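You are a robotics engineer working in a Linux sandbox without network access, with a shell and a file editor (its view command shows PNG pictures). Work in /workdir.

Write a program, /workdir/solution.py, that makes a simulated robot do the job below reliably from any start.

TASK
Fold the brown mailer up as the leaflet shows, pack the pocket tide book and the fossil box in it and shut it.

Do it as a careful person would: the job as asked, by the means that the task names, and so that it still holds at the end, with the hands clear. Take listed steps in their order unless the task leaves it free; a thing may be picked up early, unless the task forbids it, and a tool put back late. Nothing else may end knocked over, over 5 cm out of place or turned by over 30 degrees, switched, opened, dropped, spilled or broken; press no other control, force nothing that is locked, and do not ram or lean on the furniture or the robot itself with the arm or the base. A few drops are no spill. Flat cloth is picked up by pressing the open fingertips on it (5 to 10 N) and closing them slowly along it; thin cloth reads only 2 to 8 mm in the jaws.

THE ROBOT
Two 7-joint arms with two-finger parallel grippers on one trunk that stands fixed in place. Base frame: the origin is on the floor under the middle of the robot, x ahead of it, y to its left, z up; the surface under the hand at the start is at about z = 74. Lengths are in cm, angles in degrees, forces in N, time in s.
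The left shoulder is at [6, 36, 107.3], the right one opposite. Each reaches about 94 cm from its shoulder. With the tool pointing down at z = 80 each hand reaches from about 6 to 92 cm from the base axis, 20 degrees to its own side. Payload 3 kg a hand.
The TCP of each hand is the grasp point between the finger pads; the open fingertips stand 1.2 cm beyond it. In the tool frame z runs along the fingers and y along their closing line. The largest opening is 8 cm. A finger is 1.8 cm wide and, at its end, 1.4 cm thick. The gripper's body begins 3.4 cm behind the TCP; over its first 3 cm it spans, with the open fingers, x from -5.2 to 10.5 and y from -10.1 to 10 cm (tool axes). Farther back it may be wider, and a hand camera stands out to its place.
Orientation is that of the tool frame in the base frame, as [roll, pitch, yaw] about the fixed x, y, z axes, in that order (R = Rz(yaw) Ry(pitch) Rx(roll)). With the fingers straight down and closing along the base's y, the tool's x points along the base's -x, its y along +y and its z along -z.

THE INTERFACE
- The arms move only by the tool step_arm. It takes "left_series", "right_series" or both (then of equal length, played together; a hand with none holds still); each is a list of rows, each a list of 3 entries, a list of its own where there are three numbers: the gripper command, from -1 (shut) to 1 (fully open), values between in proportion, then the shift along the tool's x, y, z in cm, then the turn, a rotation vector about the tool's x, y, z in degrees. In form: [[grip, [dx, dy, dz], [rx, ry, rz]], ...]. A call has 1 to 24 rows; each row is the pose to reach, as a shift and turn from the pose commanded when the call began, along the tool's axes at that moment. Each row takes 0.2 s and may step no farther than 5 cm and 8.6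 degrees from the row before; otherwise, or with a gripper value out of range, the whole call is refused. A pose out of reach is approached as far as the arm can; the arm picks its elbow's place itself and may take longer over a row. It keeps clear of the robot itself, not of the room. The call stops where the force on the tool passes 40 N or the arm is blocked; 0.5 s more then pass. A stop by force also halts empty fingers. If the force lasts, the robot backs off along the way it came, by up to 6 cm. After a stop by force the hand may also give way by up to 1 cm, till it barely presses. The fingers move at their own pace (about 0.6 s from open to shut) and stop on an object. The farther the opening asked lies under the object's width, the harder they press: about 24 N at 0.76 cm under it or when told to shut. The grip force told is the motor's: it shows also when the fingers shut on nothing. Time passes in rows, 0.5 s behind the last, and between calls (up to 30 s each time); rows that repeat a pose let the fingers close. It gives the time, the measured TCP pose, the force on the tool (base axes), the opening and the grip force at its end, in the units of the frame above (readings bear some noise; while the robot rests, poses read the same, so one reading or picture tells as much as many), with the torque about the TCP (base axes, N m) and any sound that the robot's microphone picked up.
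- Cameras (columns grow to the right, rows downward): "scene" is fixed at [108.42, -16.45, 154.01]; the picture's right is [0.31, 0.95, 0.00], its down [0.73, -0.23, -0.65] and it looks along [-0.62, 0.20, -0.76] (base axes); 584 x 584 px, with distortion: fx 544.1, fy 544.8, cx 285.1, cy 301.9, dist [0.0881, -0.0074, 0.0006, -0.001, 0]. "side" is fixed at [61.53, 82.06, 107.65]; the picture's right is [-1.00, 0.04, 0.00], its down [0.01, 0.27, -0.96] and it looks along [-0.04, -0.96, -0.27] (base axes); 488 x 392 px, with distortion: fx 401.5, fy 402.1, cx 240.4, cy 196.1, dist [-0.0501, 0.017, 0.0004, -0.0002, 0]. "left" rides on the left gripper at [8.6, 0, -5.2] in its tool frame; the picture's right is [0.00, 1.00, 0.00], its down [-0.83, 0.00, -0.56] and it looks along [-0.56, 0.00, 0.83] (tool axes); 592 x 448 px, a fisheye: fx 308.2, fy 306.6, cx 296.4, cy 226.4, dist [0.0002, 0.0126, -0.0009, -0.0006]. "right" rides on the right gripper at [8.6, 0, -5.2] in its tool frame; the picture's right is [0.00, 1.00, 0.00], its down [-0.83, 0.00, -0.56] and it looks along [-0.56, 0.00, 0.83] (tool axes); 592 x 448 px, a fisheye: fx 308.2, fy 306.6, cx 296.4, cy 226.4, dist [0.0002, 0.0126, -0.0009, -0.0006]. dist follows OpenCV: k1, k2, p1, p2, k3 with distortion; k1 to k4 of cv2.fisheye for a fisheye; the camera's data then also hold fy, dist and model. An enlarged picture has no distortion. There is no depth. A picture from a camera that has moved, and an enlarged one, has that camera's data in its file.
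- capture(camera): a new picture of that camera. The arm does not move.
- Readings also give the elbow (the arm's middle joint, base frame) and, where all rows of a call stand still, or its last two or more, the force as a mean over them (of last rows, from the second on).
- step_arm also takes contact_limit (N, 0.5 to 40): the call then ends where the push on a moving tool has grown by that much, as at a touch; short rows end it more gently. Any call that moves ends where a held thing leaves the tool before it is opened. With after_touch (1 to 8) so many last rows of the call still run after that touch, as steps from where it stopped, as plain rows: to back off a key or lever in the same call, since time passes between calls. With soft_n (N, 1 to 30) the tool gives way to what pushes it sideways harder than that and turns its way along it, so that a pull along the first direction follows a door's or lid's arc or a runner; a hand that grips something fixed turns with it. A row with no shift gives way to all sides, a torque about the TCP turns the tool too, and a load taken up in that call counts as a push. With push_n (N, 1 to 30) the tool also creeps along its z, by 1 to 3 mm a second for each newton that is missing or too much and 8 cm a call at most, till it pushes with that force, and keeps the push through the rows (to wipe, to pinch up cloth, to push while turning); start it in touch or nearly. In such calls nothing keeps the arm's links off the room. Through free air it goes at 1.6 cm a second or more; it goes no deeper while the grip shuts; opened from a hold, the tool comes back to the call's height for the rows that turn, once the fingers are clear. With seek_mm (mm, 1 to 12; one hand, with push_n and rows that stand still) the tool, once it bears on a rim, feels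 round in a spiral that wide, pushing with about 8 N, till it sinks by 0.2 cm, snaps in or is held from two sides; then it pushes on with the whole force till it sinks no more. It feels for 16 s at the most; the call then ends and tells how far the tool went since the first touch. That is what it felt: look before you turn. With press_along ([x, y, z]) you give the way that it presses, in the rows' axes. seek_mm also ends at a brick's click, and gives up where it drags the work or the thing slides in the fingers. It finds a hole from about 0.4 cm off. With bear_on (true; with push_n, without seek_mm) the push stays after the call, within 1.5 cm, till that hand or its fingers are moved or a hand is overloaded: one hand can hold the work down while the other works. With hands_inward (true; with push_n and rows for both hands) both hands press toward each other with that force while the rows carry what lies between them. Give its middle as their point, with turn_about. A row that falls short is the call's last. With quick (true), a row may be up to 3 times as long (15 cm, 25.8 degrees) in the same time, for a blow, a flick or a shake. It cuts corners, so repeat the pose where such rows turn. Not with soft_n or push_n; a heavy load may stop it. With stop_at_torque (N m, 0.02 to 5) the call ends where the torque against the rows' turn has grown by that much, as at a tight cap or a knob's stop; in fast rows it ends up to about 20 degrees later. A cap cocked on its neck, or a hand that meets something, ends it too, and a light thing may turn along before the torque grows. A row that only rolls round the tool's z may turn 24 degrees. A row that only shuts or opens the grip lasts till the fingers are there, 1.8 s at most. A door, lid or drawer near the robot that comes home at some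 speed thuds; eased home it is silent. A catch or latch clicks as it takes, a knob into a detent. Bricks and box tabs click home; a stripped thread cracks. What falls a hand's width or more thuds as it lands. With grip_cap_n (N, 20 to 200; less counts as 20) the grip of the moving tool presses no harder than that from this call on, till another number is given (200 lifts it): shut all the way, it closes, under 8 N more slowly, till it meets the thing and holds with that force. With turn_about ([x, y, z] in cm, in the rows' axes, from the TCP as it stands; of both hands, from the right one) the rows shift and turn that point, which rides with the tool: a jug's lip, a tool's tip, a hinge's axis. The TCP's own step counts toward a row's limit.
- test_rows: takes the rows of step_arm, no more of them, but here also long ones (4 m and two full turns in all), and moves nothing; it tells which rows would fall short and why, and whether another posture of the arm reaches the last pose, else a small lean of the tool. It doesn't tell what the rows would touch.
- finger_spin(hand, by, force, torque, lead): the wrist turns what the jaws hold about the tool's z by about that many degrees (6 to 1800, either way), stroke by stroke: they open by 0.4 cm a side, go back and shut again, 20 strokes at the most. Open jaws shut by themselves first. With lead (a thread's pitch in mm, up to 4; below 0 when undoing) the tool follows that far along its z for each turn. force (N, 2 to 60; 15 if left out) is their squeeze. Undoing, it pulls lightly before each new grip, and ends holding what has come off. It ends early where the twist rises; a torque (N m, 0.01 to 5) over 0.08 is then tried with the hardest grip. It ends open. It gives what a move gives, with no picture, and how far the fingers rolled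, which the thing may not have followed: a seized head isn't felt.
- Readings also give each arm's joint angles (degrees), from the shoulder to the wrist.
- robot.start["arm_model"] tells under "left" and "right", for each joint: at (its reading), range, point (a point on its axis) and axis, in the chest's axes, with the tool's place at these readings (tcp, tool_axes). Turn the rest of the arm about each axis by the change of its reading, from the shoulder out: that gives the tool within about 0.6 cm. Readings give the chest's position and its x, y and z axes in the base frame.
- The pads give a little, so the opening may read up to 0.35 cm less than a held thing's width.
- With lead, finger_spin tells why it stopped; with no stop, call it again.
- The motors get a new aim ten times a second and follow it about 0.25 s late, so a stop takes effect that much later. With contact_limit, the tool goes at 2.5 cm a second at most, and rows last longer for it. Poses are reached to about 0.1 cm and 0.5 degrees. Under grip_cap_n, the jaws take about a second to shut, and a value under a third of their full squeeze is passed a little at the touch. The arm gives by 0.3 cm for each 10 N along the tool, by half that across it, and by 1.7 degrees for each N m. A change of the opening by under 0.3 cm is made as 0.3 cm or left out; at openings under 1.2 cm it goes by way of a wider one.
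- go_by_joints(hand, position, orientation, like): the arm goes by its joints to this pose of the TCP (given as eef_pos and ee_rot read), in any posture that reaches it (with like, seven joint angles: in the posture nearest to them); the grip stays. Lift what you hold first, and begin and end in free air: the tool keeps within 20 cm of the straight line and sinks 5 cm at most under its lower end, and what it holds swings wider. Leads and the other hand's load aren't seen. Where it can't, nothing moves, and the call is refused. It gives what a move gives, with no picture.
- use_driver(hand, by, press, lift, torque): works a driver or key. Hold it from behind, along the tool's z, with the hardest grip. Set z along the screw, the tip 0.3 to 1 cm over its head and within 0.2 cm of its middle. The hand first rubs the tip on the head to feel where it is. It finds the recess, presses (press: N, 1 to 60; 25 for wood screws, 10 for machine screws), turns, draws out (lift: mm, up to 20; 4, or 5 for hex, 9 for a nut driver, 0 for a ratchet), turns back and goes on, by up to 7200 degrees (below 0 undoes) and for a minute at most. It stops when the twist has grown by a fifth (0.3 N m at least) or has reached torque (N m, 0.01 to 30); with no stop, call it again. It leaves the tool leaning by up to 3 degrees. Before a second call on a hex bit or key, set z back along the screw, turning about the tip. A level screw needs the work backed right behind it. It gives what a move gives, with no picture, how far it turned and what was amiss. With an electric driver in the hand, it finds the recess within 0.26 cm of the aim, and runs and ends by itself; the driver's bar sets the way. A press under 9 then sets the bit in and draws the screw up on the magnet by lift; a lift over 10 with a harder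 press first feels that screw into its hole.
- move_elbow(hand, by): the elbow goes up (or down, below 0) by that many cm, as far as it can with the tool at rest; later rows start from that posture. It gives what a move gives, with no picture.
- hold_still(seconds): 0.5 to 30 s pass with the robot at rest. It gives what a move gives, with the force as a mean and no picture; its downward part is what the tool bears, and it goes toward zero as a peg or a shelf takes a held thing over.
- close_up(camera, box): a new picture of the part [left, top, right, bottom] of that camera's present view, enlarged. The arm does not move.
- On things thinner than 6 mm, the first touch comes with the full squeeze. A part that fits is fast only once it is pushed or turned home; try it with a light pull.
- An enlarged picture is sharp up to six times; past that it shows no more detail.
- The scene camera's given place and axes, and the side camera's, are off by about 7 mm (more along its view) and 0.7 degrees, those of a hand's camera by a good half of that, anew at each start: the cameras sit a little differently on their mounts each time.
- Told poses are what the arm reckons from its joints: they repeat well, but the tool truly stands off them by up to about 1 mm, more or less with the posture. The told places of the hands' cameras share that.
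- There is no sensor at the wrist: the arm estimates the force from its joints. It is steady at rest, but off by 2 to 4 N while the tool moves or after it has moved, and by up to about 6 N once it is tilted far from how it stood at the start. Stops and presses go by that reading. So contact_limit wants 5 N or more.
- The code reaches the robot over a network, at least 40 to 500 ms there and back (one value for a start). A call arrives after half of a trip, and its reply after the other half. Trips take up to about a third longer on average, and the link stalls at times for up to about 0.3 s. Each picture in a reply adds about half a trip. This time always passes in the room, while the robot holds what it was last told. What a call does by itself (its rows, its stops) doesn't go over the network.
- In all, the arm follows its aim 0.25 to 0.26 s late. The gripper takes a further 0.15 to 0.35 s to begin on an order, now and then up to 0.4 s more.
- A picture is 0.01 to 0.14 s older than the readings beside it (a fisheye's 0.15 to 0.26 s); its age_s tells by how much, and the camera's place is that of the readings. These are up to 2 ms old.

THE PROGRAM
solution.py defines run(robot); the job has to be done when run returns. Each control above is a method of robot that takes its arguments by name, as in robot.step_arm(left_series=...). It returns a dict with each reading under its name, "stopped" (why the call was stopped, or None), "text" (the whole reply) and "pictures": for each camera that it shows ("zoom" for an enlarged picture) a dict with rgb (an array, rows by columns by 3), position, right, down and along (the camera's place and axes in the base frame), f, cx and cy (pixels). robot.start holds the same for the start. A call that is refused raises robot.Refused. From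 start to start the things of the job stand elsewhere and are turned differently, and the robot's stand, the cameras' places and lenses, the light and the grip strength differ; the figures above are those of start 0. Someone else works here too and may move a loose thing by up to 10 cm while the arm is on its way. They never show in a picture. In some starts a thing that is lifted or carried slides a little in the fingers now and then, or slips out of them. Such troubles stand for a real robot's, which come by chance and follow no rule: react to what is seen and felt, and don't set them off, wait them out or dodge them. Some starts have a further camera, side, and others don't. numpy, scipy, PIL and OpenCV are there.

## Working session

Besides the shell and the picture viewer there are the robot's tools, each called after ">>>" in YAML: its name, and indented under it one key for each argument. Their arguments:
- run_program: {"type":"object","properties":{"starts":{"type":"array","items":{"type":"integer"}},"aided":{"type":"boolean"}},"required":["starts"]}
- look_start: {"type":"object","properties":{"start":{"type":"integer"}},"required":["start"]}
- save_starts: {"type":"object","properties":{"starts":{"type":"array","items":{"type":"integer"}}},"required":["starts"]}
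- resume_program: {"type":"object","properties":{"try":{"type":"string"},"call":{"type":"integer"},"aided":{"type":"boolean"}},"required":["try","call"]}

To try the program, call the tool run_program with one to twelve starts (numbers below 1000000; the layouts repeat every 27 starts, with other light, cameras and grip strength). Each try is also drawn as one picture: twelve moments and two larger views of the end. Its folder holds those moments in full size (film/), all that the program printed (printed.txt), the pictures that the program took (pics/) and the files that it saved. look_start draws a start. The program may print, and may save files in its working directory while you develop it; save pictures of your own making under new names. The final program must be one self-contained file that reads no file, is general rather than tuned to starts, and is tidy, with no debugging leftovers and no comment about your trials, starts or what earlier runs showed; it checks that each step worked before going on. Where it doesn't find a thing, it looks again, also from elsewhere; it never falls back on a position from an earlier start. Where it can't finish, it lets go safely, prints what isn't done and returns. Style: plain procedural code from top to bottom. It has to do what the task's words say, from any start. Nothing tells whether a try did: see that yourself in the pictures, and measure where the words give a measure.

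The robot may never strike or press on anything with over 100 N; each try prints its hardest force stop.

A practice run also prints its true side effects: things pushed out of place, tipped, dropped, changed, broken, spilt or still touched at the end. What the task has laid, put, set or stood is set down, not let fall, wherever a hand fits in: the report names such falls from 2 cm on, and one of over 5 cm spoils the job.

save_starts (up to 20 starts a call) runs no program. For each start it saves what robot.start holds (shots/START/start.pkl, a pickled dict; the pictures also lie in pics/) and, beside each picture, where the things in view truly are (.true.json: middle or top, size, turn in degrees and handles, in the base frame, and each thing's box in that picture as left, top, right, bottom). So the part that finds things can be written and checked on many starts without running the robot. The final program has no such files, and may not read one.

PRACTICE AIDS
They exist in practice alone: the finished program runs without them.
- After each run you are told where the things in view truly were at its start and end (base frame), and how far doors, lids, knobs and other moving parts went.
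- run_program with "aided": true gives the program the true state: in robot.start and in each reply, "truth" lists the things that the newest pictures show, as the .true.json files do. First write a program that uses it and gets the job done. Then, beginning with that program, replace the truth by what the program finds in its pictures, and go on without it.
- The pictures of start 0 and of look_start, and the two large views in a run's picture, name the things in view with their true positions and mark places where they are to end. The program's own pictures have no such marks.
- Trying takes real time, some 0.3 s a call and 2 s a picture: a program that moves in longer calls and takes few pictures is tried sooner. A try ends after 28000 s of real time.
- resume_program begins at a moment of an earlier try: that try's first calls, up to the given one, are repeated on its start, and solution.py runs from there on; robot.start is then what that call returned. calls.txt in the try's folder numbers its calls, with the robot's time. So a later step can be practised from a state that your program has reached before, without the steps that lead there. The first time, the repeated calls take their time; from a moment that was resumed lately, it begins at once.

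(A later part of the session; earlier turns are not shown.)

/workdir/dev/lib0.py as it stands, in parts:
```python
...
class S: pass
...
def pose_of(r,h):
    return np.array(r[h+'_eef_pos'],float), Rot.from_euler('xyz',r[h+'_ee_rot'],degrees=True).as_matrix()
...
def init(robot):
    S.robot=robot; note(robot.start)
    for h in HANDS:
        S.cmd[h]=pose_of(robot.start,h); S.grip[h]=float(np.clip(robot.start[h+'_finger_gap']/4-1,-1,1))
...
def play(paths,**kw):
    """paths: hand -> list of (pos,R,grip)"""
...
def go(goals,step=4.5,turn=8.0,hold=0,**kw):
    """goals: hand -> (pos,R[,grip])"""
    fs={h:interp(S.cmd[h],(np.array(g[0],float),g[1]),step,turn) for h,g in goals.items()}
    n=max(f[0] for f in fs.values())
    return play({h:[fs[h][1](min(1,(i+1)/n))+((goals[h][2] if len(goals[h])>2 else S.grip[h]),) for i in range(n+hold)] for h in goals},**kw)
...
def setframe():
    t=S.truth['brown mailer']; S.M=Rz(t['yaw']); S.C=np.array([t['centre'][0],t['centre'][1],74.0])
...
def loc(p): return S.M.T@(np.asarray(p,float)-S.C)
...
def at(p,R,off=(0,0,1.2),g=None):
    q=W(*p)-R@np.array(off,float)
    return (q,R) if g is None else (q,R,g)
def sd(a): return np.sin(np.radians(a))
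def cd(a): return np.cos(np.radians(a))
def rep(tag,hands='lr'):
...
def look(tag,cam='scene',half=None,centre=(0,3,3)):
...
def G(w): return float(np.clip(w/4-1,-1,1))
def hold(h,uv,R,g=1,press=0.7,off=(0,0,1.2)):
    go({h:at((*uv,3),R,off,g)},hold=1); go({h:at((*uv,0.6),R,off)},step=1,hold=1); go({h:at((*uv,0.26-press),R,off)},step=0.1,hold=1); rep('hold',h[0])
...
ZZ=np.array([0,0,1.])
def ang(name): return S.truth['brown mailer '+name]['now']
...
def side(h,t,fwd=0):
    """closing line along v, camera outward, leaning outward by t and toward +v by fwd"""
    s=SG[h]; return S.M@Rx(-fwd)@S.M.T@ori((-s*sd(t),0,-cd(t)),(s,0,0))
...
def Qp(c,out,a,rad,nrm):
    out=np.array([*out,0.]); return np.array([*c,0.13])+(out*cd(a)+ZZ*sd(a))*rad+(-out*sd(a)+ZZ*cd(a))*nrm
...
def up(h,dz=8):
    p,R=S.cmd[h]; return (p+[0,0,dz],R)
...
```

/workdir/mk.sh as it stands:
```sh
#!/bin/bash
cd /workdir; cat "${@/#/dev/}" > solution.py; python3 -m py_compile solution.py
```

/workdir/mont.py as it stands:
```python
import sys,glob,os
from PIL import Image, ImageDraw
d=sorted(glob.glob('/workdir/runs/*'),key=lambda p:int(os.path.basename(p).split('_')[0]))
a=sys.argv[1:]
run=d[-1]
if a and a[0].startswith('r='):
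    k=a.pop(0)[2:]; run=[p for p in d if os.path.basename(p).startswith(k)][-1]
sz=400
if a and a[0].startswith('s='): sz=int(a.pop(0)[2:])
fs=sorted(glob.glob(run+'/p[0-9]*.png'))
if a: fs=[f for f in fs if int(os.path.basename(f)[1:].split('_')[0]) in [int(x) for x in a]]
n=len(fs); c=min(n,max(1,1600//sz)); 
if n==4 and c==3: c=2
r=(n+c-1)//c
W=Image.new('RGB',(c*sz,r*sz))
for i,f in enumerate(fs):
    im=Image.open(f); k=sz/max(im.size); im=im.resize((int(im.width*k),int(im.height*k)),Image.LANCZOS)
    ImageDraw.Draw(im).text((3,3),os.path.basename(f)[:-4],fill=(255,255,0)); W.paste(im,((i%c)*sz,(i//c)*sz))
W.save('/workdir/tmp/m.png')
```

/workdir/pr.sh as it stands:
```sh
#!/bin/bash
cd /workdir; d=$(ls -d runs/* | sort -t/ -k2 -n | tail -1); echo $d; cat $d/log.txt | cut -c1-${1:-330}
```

>>> run_program:
  starts: [0]
  aided: true

```text
start 0: the program ran to its end; ended at 114 s after 69 calls; force stops 0; side effects: mailer lid is still touched; picture: runs/020_start0/film.png
truly, at the start (base frame, cm): brown mailer middle [49.6, 3.9, 74.1], turned -98.0 degrees; pocket tide book middle [64.6, 28.4, 75.6], turned 113.0 degrees; brown mailer inside top [50.0, 3.8, 74.3], turned -98.0 degrees; fossil box middle [55.1, -28.9, 75.6], turned -147.0 degrees; brown mailer left inner wall middle [52.2, 22.0, 74.1], turned to 0.0 degrees (shut 90.0, open 0.0); brown mailer left wall top middle [51.7, 18.8, 74.1], turned to 0.0 degrees (shut 90.0, open 0.0); brown mailer left outer wall middle [51.3, 15.5, 74.1], turned to -0.0 degrees (shut 90.0, open 0.0); brown mailer left back ear middle [59.5, 13.5, 74.1], turned to 0.0 degrees (shut 90.0, open 0.0); loan board middle [64.6, 28.4, 74.4], turned 29.0 degrees; brown mailer left front ear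 middle [42.8, 15.9, 74.1], turned to -0.0 degrees (shut 90.0, open 0.0); brown mailer left lid wing middle [67.9, 11.1, 74.1], turned to 0.0 degrees (shut 90.0, open 0.0); brown mailer right back ear middle [56.4, -8.2, 74.1], turned to 0.0 degrees (shut 90.0, open 0.0); brown mailer back wall middle [58.1, 2.6, 74.1], turned to -0.0 degrees (shut 90.0, open 0.0); brown mailer right lid wing middle [65.1, -8.4, 74.1], turned to 0.0 degrees (shut 90.0, open 0.0); brown mailer right inner wall middle [46.9, -14.3, 74.1], turned to 0.0 degrees (shut 90.0, open 0.0); brown mailer right wall top middle [47.4, -11.1, 74.1], turned to 0.0 degrees (shut 90.0, open 0.0)
truly, at the end (base frame, cm): brown mailer middle [49.7, 3.9, 74.2], turned -98.0 degrees; pocket tide book middle [64.6, 28.4, 75.6], turned 113.0 degrees; brown mailer inside top [50.1, 3.8, 74.3], turned -98.0 degrees; fossil box middle [55.1, -28.9, 75.6], turned -147.0 degrees; brown mailer lid middle [66.6, 1.5, 74.1], turned to 0.0 degrees (shut 90.0, open 0.0); brown mailer left lid wing middle [68.0, 11.2, 74.2], turned to 0.1 degrees (shut 90.0, open 0.0); brown mailer right back ear middle [56.6, -8.2, 74.2], turned to 0.0 degrees (shut 90.0, open 0.0); brown mailer tuck flap middle [74.6, 0.3, 74.2], turned to 0.0 degrees (shut 90.0, open 0.0); brown mailer back wall middle [58.2, 2.7, 74.1], turned to -0.0 degrees (shut 90.0, open 0.0); brown mailer right lid wing middle [65.3, -8.2, 74.7], turned to 14.9 degrees (shut 90.0, open 0.0); brown mailer left back ear middle [59.6, 13.6, 74.2], turned to 0.0 degrees (shut 90.0, open 0.0); brown mailer right inner wall middle [47.1, -14.3, 74.2], turned to -0.0 degrees (shut 90.0, open 0.0); brown mailer right wall top middle [47.6, -11.1, 74.2], turned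 to -0.0 degrees (shut 90.0, open 0.0); loan board middle [55.1, -28.9, 74.4], turned 116.0 degrees; brown mailer right outer wall middle [48.1, -7.8, 74.2], turned to -0.0 degrees (shut 90.0, open 0.0); brown mailer left outer wall middle [51.4, 15.6, 74.2], turned to 0.0 degrees (shut 90.0, open 0.0)
truly, parts that move: brown mailer left inner wall turns from 90 (shut) to 0 (open) degrees: 0 at the start, 0 to 0 on the way, 0 at the end; brown mailer left wall top turns from 90 (shut) to 0 (open) degrees: 0 at the start, 0 to 0 on the way, -0 at the end; brown mailer left outer wall turns from 90 (shut) to 0 (open) degrees: -0 at the start, -0 to -0 on the way, 0 at the end; brown mailer left back ear turns from 90 (shut) to 0 (open) degrees: 0 at the start, 0 to 0 on the way, 0 at the end; brown mailer left front ear turns from 90 (shut) to 0 (open) degrees: -0 at the start, -0 to -0 on the way, -0 at the end; brown mailer left lid wing turns from 90 (shut) to 0 (open) degrees: 0 at the start, 0 to 0.1 on the way, 0.1 at the end; brown mailer right back ear turns from 90 (shut) to 0 (open) degrees: 0 at the start, 0 to 0 on the way, 0 at the end; brown mailer back wall turns from 90 (shut) to 0 (open) degrees: -0 at the start, -0 to -0 on the way, -0 at the end
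```

```bash
cd /workdir; ./pr.sh 200
```

```text
runs/020_start0
hold: | l err[0.06 0.04 0.87] F[-1.3 -5.3 18. ] g7.98
x3.5 down: | r err[0.08 0.   0.08] F[-0.7  0.   1. ] g0.0
x3.5 touch: | r err[ 0.47  0.06 -0.  ] F[ 9.6 -0.6  0.1] g0.0
    5 2.0 [ 0.47  0.06 -0.05] [ 8.6  0.3 -2. ]
    10 1.2 [ 0.01 -0.01  0.02] [ 1.2  0.7 -1.3]
x0 down: | r err[ 0.03 -0.02  0.01] F[0.3 0.  2. ] g0.0
x0 touch: | r err[0.43 0.02 0.03] F[10.4  0.9 -1. ] g0.0
    5 3.8 [ 0.42  0.04 -0.07] [ 8.3  1.4 -1.8]
    10 1.0 [ 0.01  0.02 -0.01] [ 1.5  0.2 -2.1]
pad down: | r err[ 0.04 -0.02  0.02] F[ 2.8  0.5 -0.3] g4.97
pad touch: | r err[ 0.44 -0.02 -0.  ] F[12.1 -0.6  1. ] g5.14
    5 4.5 [ 0.41  0.01 -0.1 ] [ 9.8  2.9 -3.8]
    10 9.0 [ 0.46 -0.01 -0.09] [ 9.   1.2 -3. ]
    15 12.8 [ 0.45  0.02 -0.16] [11.4  0.9 -2.5]
    20 18.3 [ 0.46  0.   -0.09] [10.5  2.1 -2.7]
    25 23.8 [ 0.44  0.03 -0.01] [ 9.5  0.6 -2.3]
    30 28.4 [ 0.46  0.04 -0.01] [ 9.6 -1.3  0.3]
    35 33.0 [ 0.45  0.05 -0.03] [11.6 -0.4  0.7]
    40 38.6 [0.44 0.04 0.06] [10.6 -1.7  2.3]
x0: | r err[ 0.04 -0.06  0.31] F[ 2.2 -1.5  4.3] g0.0
x-10: | r err[ 0.   -0.01  0.32] F[ 2.6 -0.   5. ] g0.0
x-20: | r err[ 0.04 -0.06  0.3 ] F[2.4 0.4 6.4] g0.0
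x-35: | r err[ 0.03 -0.06  0.29] F[ 2.4 -1.8  7.3] g0.0
x20: | r err[ 0.06 -0.04  0.3 ] F[ 4.7 -0.8  7.1] g0.0
y10: | r err[ 0.06 -0.01  0.31] F[ 3.3 -0.7  5.4] g0.0
y20: | r err[ 0.04 -0.03  0.26] F[ 2.  -1.3  6.1] g0.0
xy: | r err[ 0.04 -0.01  0.28] F[ 1.6 -4.   6.3] g0.0
```

```bash
cd /workdir && cat >> dev/lib0.py <<'EOF'
def meas(h,o):
    p,R=pose_of(S.last,h); return loc(p+R@np.array(o,float))
def lag(h): return S.M.T@(pose_of(S.last,h)[0]-S.cmd[h][0])
def padoff(R,out,w):
    L=S.M.T@R; x=0.9*np.sign(-L[2,0]) if abs(L[2,0])>0.05 else 0
    return (x,np.sign(L[:2,1]@np.array(out))*w/2,1.2)
def pry(h,c,out,r,R,top,w=5,pre=0.5,watch=None):
    o=padoff(R,out,w); g=G(w); O=np.array([*out,0.]); z0=0.09
    P=lambda p: at(p,R,o,g)
    p=np.array([*c,0.])+O*(r+0.7)
    go({h:P(p+ZZ*3)}); go({h:P(p+ZZ*0.45)},step=1.3,hold=1); go({h:P(p+ZZ*(z0-0.2))},step=0.09,hold=1)
    z=meas(h,o)[2]; rep(f'desk z={z:.2f}',h[0])
    go({h:P(p+ZZ*(z-0.02))},step=0.2); go({h:P(p-O*1.05+ZZ*(z-0.02))},step=0.14,hold=1)
    e=meas(h,o); rep(f'edge {e}',h[0]); far=(e-np.array([*c,0.]))@O
    cc=np.array(c)+np.array(out)*(far+0.1-r)
    Q=lambda a,pr: P(Qp(cc,out,a,r-0.1-pr,z-0.13))
    play({h:[Q(0,pre)]+[Q(a,pre) for a in np.linspace(0,top,int(top/3)+1)[1:]]+[Q(top,pre)]})
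    l=lag(h); bear=l@(O*cd(top)+ZZ*sd(top)); rep(f'pried bear={bear:.2f}')
    if watch: watch()
    play({h:[Q(top,x) for x in (0.25,0,-0.6,-1.2)]})
    return bear>0.2
def touchpt(c,out,r,a,R,depth):
    O=np.array([*out,0.]); u=-(S.M.T@R)[:,2]; t=np.degrees(np.arctan2(u@O,u[2])); upv=O*sd(t)+ZZ*cd(t)
    E=Qp(c,out,a,r,-0.13)
    return E-depth*(upv if 90-t>a else O*cd(a)+ZZ*sd(a))
EOF
cat > dev/e14.py <<'EOF'
def run(robot):
    init(robot); setframe(); h='right'
    w=lambda: look('w','right')
    go({'right':at((8,-11,10),side('right',20),g=G(5))})
    hold('left',(-5,8),side('left',22),off=(0.9,0,1.2),press=1.0)
    R=side(h,18,-3.5); c=(4,-5.65); out=(0,-1); r=5.7
    pry(h,c,out,r,R,50,pre=0.6,watch=w); w()
    a0=ang('front wall')
    if a0<10: return
    R=side(h,18,-15); o=padoff(R,out,2); g=G(2)
    C=lambda a,d=(0,0,0): at(touchpt(c,out,r,a,R,1.0)+d,R,o,g)
    go({h:C(a0,(0,-1.5,2))}); go({h:C(a0,(0,-1.5,0))},step=1); go({h:C(a0)},step=0.4)
    def sweep(a,b):
        play({h:[C(x) for x in np.linspace(a,b,int(abs(b-a)/5)+2)[1:]]+[C(b)]*3}); rep(f'a{b}','r'); w()
    seq=[a0,45,70,90,120,150,168,150,130,110,90,70,90,110,130,150,168,70]
    for a,b in zip(seq,seq[1:]): sweep(a,b)
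    a0=ang('front wall')
    go({h:up(h,6)}); R=side(h,18,0); go({h:at((4,-1,9),R,g=-1)}); o=(0.9,1.4,1.2)
    B=lambda a: at(Qp(c,out,a,4.5 if a>=90 else 4.7,0.13),R,o,-1)
    go({h:B(115)},step=1.5)
    for b in (75,60,40):
        play({h:[B(x) for x in np.arange(110,b-1,-5)]+[B(b)]*3}); rep(f'back{b}','r'); w()
        play({h:[B(x) for x in np.arange(b,116,5)]}); w()
EOF
./mk.sh lib0.py e14.py
```

```text
(no output)
```

>>> run_program:
  starts: [0]
  aided: true

```text
start 0: the program ran to its end; ended at 25 s after 13 calls; force stops 1, the hardest at 40 N; side effects: mailer is still touched; mailer lid is still touched; picture: runs/021_start0/film.png
truly, at the start (base frame, cm): brown mailer middle [49.6, 3.9, 74.1], turned -98.0 degrees; pocket tide book middle [64.6, 28.4, 75.6], turned 113.0 degrees; brown mailer inside top [50.0, 3.8, 74.3], turned -98.0 degrees; fossil box middle [55.1, -28.9, 75.6], turned -147.0 degrees; brown mailer left inner wall middle [52.2, 22.0, 74.1], turned to 0.0 degrees (shut 90.0, open 0.0); brown mailer left wall top middle [51.7, 18.8, 74.1], turned to 0.0 degrees (shut 90.0, open 0.0); brown mailer left outer wall middle [51.3, 15.5, 74.1], turned to -0.0 degrees (shut 90.0, open 0.0); brown mailer left back ear middle [59.5, 13.5, 74.1], turned to 0.0 degrees (shut 90.0, open 0.0); loan board middle [64.6, 28.4, 74.4], turned 29.0 degrees; brown mailer left front ear middle [42.8, 15.9, 74.1], turned to -0.0 degrees (shut 90.0, open 0.0); brown mailer left lid wing middle [67.9, 11.1, 74.1], turned to 0.0 degrees (shut 90.0, open 0.0); brown mailer right back ear middle [56.4, -8.2, 74.1], turned to 0.0 degrees (shut 90.0, open 0.0); brown mailer back wall middle [58.1, 2.6, 74.1], turned to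 -0.0 degrees (shut 90.0, open 0.0); brown mailer right lid wing middle [65.1, -8.4, 74.1], turned to 0.0 degrees (shut 90.0, open 0.0); brown mailer right inner wall middle [46.9, -14.3, 74.1], turned to 0.0 degrees (shut 90.0, open 0.0); brown mailer right wall top middle [47.4, -11.1, 74.1], turned to 0.0 degrees (shut 90.0, open 0.0)
truly, at the end (base frame, cm): brown mailer middle [50.0, 3.8, 74.2], turned -98.0 degrees; pocket tide book middle [64.6, 28.4, 75.6], turned 113.0 degrees; brown mailer inside top [50.4, 3.8, 74.3], turned -98.0 degrees; fossil box middle [55.1, -28.9, 75.6], turned -147.0 degrees; brown mailer back wall middle [58.5, 2.7, 74.1], turned to -0.0 degrees (shut 90.0, open 0.0); brown mailer left back ear middle [59.8, 13.6, 74.2], turned to 0.1 degrees (shut 90.0, open 0.0); brown mailer front wall middle [41.5, 5.0, 74.2], turned to 0.0 degrees (shut 90.0, open 0.0); brown mailer right front ear middle [40.1, -5.9, 74.2], turned to 0.0 degrees (shut 90.0, open 0.0); brown mailer lid middle [66.9, 1.6, 74.1], turned to 0.0 degrees (shut 90.0, open 0.0); brown mailer left lid wing middle [68.2, 11.3, 74.2], turned to 0.1 degrees (shut 90.0, open 0.0); brown mailer left outer wall middle [51.5, 15.5, 74.2], turned to 0.0 degrees (shut 90.0, open 0.0); brown mailer left wall top middle [52.0, 18.8, 74.2], turned to -0.0 degrees (shut 90.0, open 0.0); brown mailer right outer wall middle [48.4, -7.9, 74.2], turned to 0.0 degrees (shut 90.0, open 0.0); brown mailer right wall top middle [48.0, -11.1, 74.2], turned to 0.0 degrees (shut 90.0, open 0.0); brown mailer right back ear middle [56.9, -8.2, 74.2], turned to 0.0 degrees (shut 90.0, open 0.0); brown mailer left front ear middle [43.0, 15.9, 74.2], turned to 0.0 degrees (shut 90.0, open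 0.0)
truly, parts that move: brown mailer left inner wall turns from 90 (shut) to 0 (open) degrees: 0 at the start, 0 to 0 on the way, 0 at the end; brown mailer left wall top turns from 90 (shut) to 0 (open) degrees: 0 at the start, 0 to 0 on the way, -0 at the end; brown mailer left outer wall turns from 90 (shut) to 0 (open) degrees: -0 at the start, -0 to -0 on the way, 0 at the end; brown mailer left back ear turns from 90 (shut) to 0 (open) degrees: 0 at the start, 0 to 0.1 on the way, 0.1 at the end; brown mailer left front ear turns from 90 (shut) to 0 (open) degrees: -0 at the start, -0 to -0 on the way, 0 at the end; brown mailer left lid wing turns from 90 (shut) to 0 (open) degrees: 0 at the start, 0 to 0.1 on the way, 0.1 at the end; brown mailer right back ear turns from 90 (shut) to 0 (open) degrees: 0 at the start, 0 to 0 on the way, 0 at the end; brown mailer back wall turns from 90 (shut) to 0 (open) degrees: -0 at the start, -0 to -0 on the way, -0 at the end
```

```bash
cd /workdir; ./pr.sh 200
```

```text
runs/021_start0
hold: | l err[ 0.02 -0.04  0.97] F[-1.7 -8.4 23.8] g8.01
desk z=0.09: | r err[0.07 0.03 0.19] F[3.  0.7 5.3] g5.0
edge [  4.08 -11.27   0.09]: | r err[ 0.07 -0.27 -0.  ] F[ 2.  -6.4 -1.1] g5.14
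  !! stopped in row 8 (left hand): the force on the tool passed its limit at 40 N (the readings are from after the stop); the commanded pose is now the measured one
pried bear=0.00: | l err[-0.14  0.41  1.02] F[ 0.4 -0.6  2.1] g8.01 | r err[0. 0. 0.] F[ 1.3  0.6 -0.4] g5.0
  [0 w] M[0.04 0.41 0.2 ] y-98.0 t0 
  [1 w] M[0.04 0.41 0.2 ] y-98.0 t0 
```

```bash
cd /workdir && sed -i 's/press=1.0)/press=0.7)/; s/pre=0.6,watch/pre=0.4,watch/' dev/e14.py && ./mk.sh lib0.py e14.py
```

```text
(no output)
```

>>> run_program:
  starts: [0]
  aided: true

```text
start 0: the program ran to its end; ended at 27 s after 13 calls; force stops 0; side effects: mailer is still touched; mailer lid is still touched; picture: runs/022_start0/film.png
truly, at the start (base frame, cm): brown mailer middle [49.6, 3.9, 74.1], turned -98.0 degrees; pocket tide book middle [64.6, 28.4, 75.6], turned 113.0 degrees; brown mailer inside top [50.0, 3.8, 74.3], turned -98.0 degrees; fossil box middle [55.1, -28.9, 75.6], turned -147.0 degrees; brown mailer left inner wall middle [52.2, 22.0, 74.1], turned to 0.0 degrees (shut 90.0, open 0.0); brown mailer left wall top middle [51.7, 18.8, 74.1], turned to 0.0 degrees (shut 90.0, open 0.0); brown mailer left outer wall middle [51.3, 15.5, 74.1], turned to -0.0 degrees (shut 90.0, open 0.0); brown mailer left back ear middle [59.5, 13.5, 74.1], turned to 0.0 degrees (shut 90.0, open 0.0); loan board middle [64.6, 28.4, 74.4], turned 29.0 degrees; brown mailer left front ear middle [42.8, 15.9, 74.1], turned to -0.0 degrees (shut 90.0, open 0.0); brown mailer left lid wing middle [67.9, 11.1, 74.1], turned to 0.0 degrees (shut 90.0, open 0.0); brown mailer right back ear middle [56.4, -8.2, 74.1], turned to 0.0 degrees (shut 90.0, open 0.0); brown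 mailer back wall middle [58.1, 2.6, 74.1], turned to -0.0 degrees (shut 90.0, open 0.0); brown mailer right lid wing middle [65.1, -8.4, 74.1], turned to 0.0 degrees (shut 90.0, open 0.0); brown mailer right inner wall middle [46.9, -14.3, 74.1], turned to 0.0 degrees (shut 90.0, open 0.0); brown mailer right wall top middle [47.4, -11.1, 74.1], turned to 0.0 degrees (shut 90.0, open 0.0)
truly, at the end (base frame, cm): brown mailer middle [49.9, 3.8, 74.1], turned -98.0 degrees; pocket tide book middle [64.6, 28.4, 75.6], turned 113.0 degrees; brown mailer inside top [50.3, 3.7, 74.3], turned -98.0 degrees; fossil box middle [55.1, -28.9, 75.6], turned -147.0 degrees; brown mailer back wall middle [58.5, 2.6, 74.1], turned to -0.0 degrees (shut 90.0, open 0.0); brown mailer left back ear middle [59.8, 13.5, 74.2], turned to 0.0 degrees (shut 90.0, open 0.0); brown mailer front wall middle [41.4, 4.9, 74.2], turned to 1.1 degrees (shut 90.0, open 0.0); brown mailer right front ear middle [40.1, -6.0, 74.2], turned to 0.0 degrees (shut 90.0, open 0.0); brown mailer lid middle [66.8, 1.5, 74.1], turned to 0.0 degrees (shut 90.0, open 0.0); brown mailer left lid wing middle [68.2, 11.3, 74.2], turned to 0.0 degrees (shut 90.0, open 0.0); brown mailer left outer wall middle [51.5, 15.5, 74.2], turned to 0.0 degrees (shut 90.0, open 0.0); brown mailer left wall top middle [51.9, 18.7, 74.2], turned to -0.0 degrees (shut 90.0, open 0.0); brown mailer right outer wall middle [48.3, -7.9, 74.2], turned to 0.0 degrees (shut 90.0, open 0.0); brown mailer right wall top middle [47.9, -11.2, 74.2], turned to -0.0 degrees (shut 90.0, open 0.0); brown mailer right back ear middle [56.8, -8.2, 74.2], turned to 0.0 degrees (shut 90.0, open 0.0); brown mailer left inner wall middle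 [52.4, 21.9, 74.2], turned to -0.0 degrees (shut 90.0, open 0.0)
truly, parts that move: brown mailer left inner wall turns from 90 (shut) to 0 (open) degrees: 0 at the start, 0 to 0 on the way, -0 at the end; brown mailer left wall top turns from 90 (shut) to 0 (open) degrees: 0 at the start, 0 to 0 on the way, -0 at the end; brown mailer left outer wall turns from 90 (shut) to 0 (open) degrees: -0 at the start, -0 to -0 on the way, 0 at the end; brown mailer left back ear turns from 90 (shut) to 0 (open) degrees: 0 at the start, 0 to 0 on the way, 0 at the end; brown mailer left front ear turns from 90 (shut) to 0 (open) degrees: -0 at the start, -0 to -0 on the way, 0 at the end; brown mailer left lid wing turns from 90 (shut) to 0 (open) degrees: 0 at the start, 0 to 0 on the way, 0 at the end; brown mailer right back ear turns from 90 (shut) to 0 (open) degrees: 0 at the start, 0 to 0 on the way, 0 at the end; brown mailer back wall turns from 90 (shut) to 0 (open) degrees: -0 at the start, -0 to -0 on the way, -0 at the end
```

```bash
cd /workdir; ./pr.sh 200
```

```text
runs/022_start0
hold: | l err[ 0.02 -0.04  0.68] F[-1.4 -6.  16.6] g8.01
desk z=0.10: | r err[0.06 0.03 0.2 ] F[2.1 0.6 7.2] g4.97
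edge [  4.07 -11.26   0.13]: | r err[ 0.07 -0.25  0.04] F[ 3.6 -7.9 -0.6] g5.11
pried bear=0.02: | l err[-0.08  0.25  0.7 ] F[-1.1  0.9 14.6] g8.01 | r err[-0.01  0.01  0.04] F[1.5 1.2 0. ] g5.0
  [0 w] M[0.06 0.31 0.1 ] y-98.0 t0 f=1
  [1 w] M[0.06 0.31 0.1 ] y-98.0 t0 f=1
```

```bash
cd /workdir && ls runs/005_start0/*.png runs/006_start0/*.png runs/007_start0/*.png | head -40; python3 mont.py r=004 s=700 0 1
```

```text
runs/005_start0/film.png
runs/005_start0/p00_front.png
runs/005_start0/p01_flat.png
runs/005_start0/p02_flat.png
runs/005_start0/p03_frontz.png
runs/006_start0/film.png
runs/006_start0/p00_z0.1.png
runs/006_start0/p01_z0.2.png
runs/006_start0/p02_z0.4.png
runs/006_start0/p03_z0.8.png
runs/006_start0/p04_z1.4.png
runs/006_start0/p05_rel.png
runs/006_start0/p06_z0.1.png
runs/006_start0/p07_z0.2.png
runs/006_start0/p08_z0.4.png
runs/006_start0/p09_z0.8.png
runs/006_start0/p10_z1.4.png
runs/006_start0/p11_rel.png
runs/006_start0/p12_z0.1.png
runs/006_start0/p13_z0.2.png
runs/006_start0/p14_z0.4.png
runs/006_start0/p15_z0.8.png
runs/006_start0/p16_z1.4.png
runs/006_start0/p17_rel.png
runs/007_start0/film.png
runs/007_start0/p00_z0.15.png
runs/007_start0/p01_z0.4.png
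runs/007_start0/p02_z0.8.png
runs/007_start0/p03_z1.4.png
runs/007_start0/p04_rel.png
runs/007_start0/p05_z0.15.png
runs/007_start0/p06_z0.4.png
runs/007_start0/p07_z0.8.png
runs/007_start0/p08_z1.4.png
runs/007_start0/p09_rel.png
runs/007_start0/p10_z0.15.png
runs/007_start0/p11_z0.4.png
runs/007_start0/p12_z0.8.png
runs/007_start0/p13_z1.4.png
runs/007_start0/p14_rel.png
```

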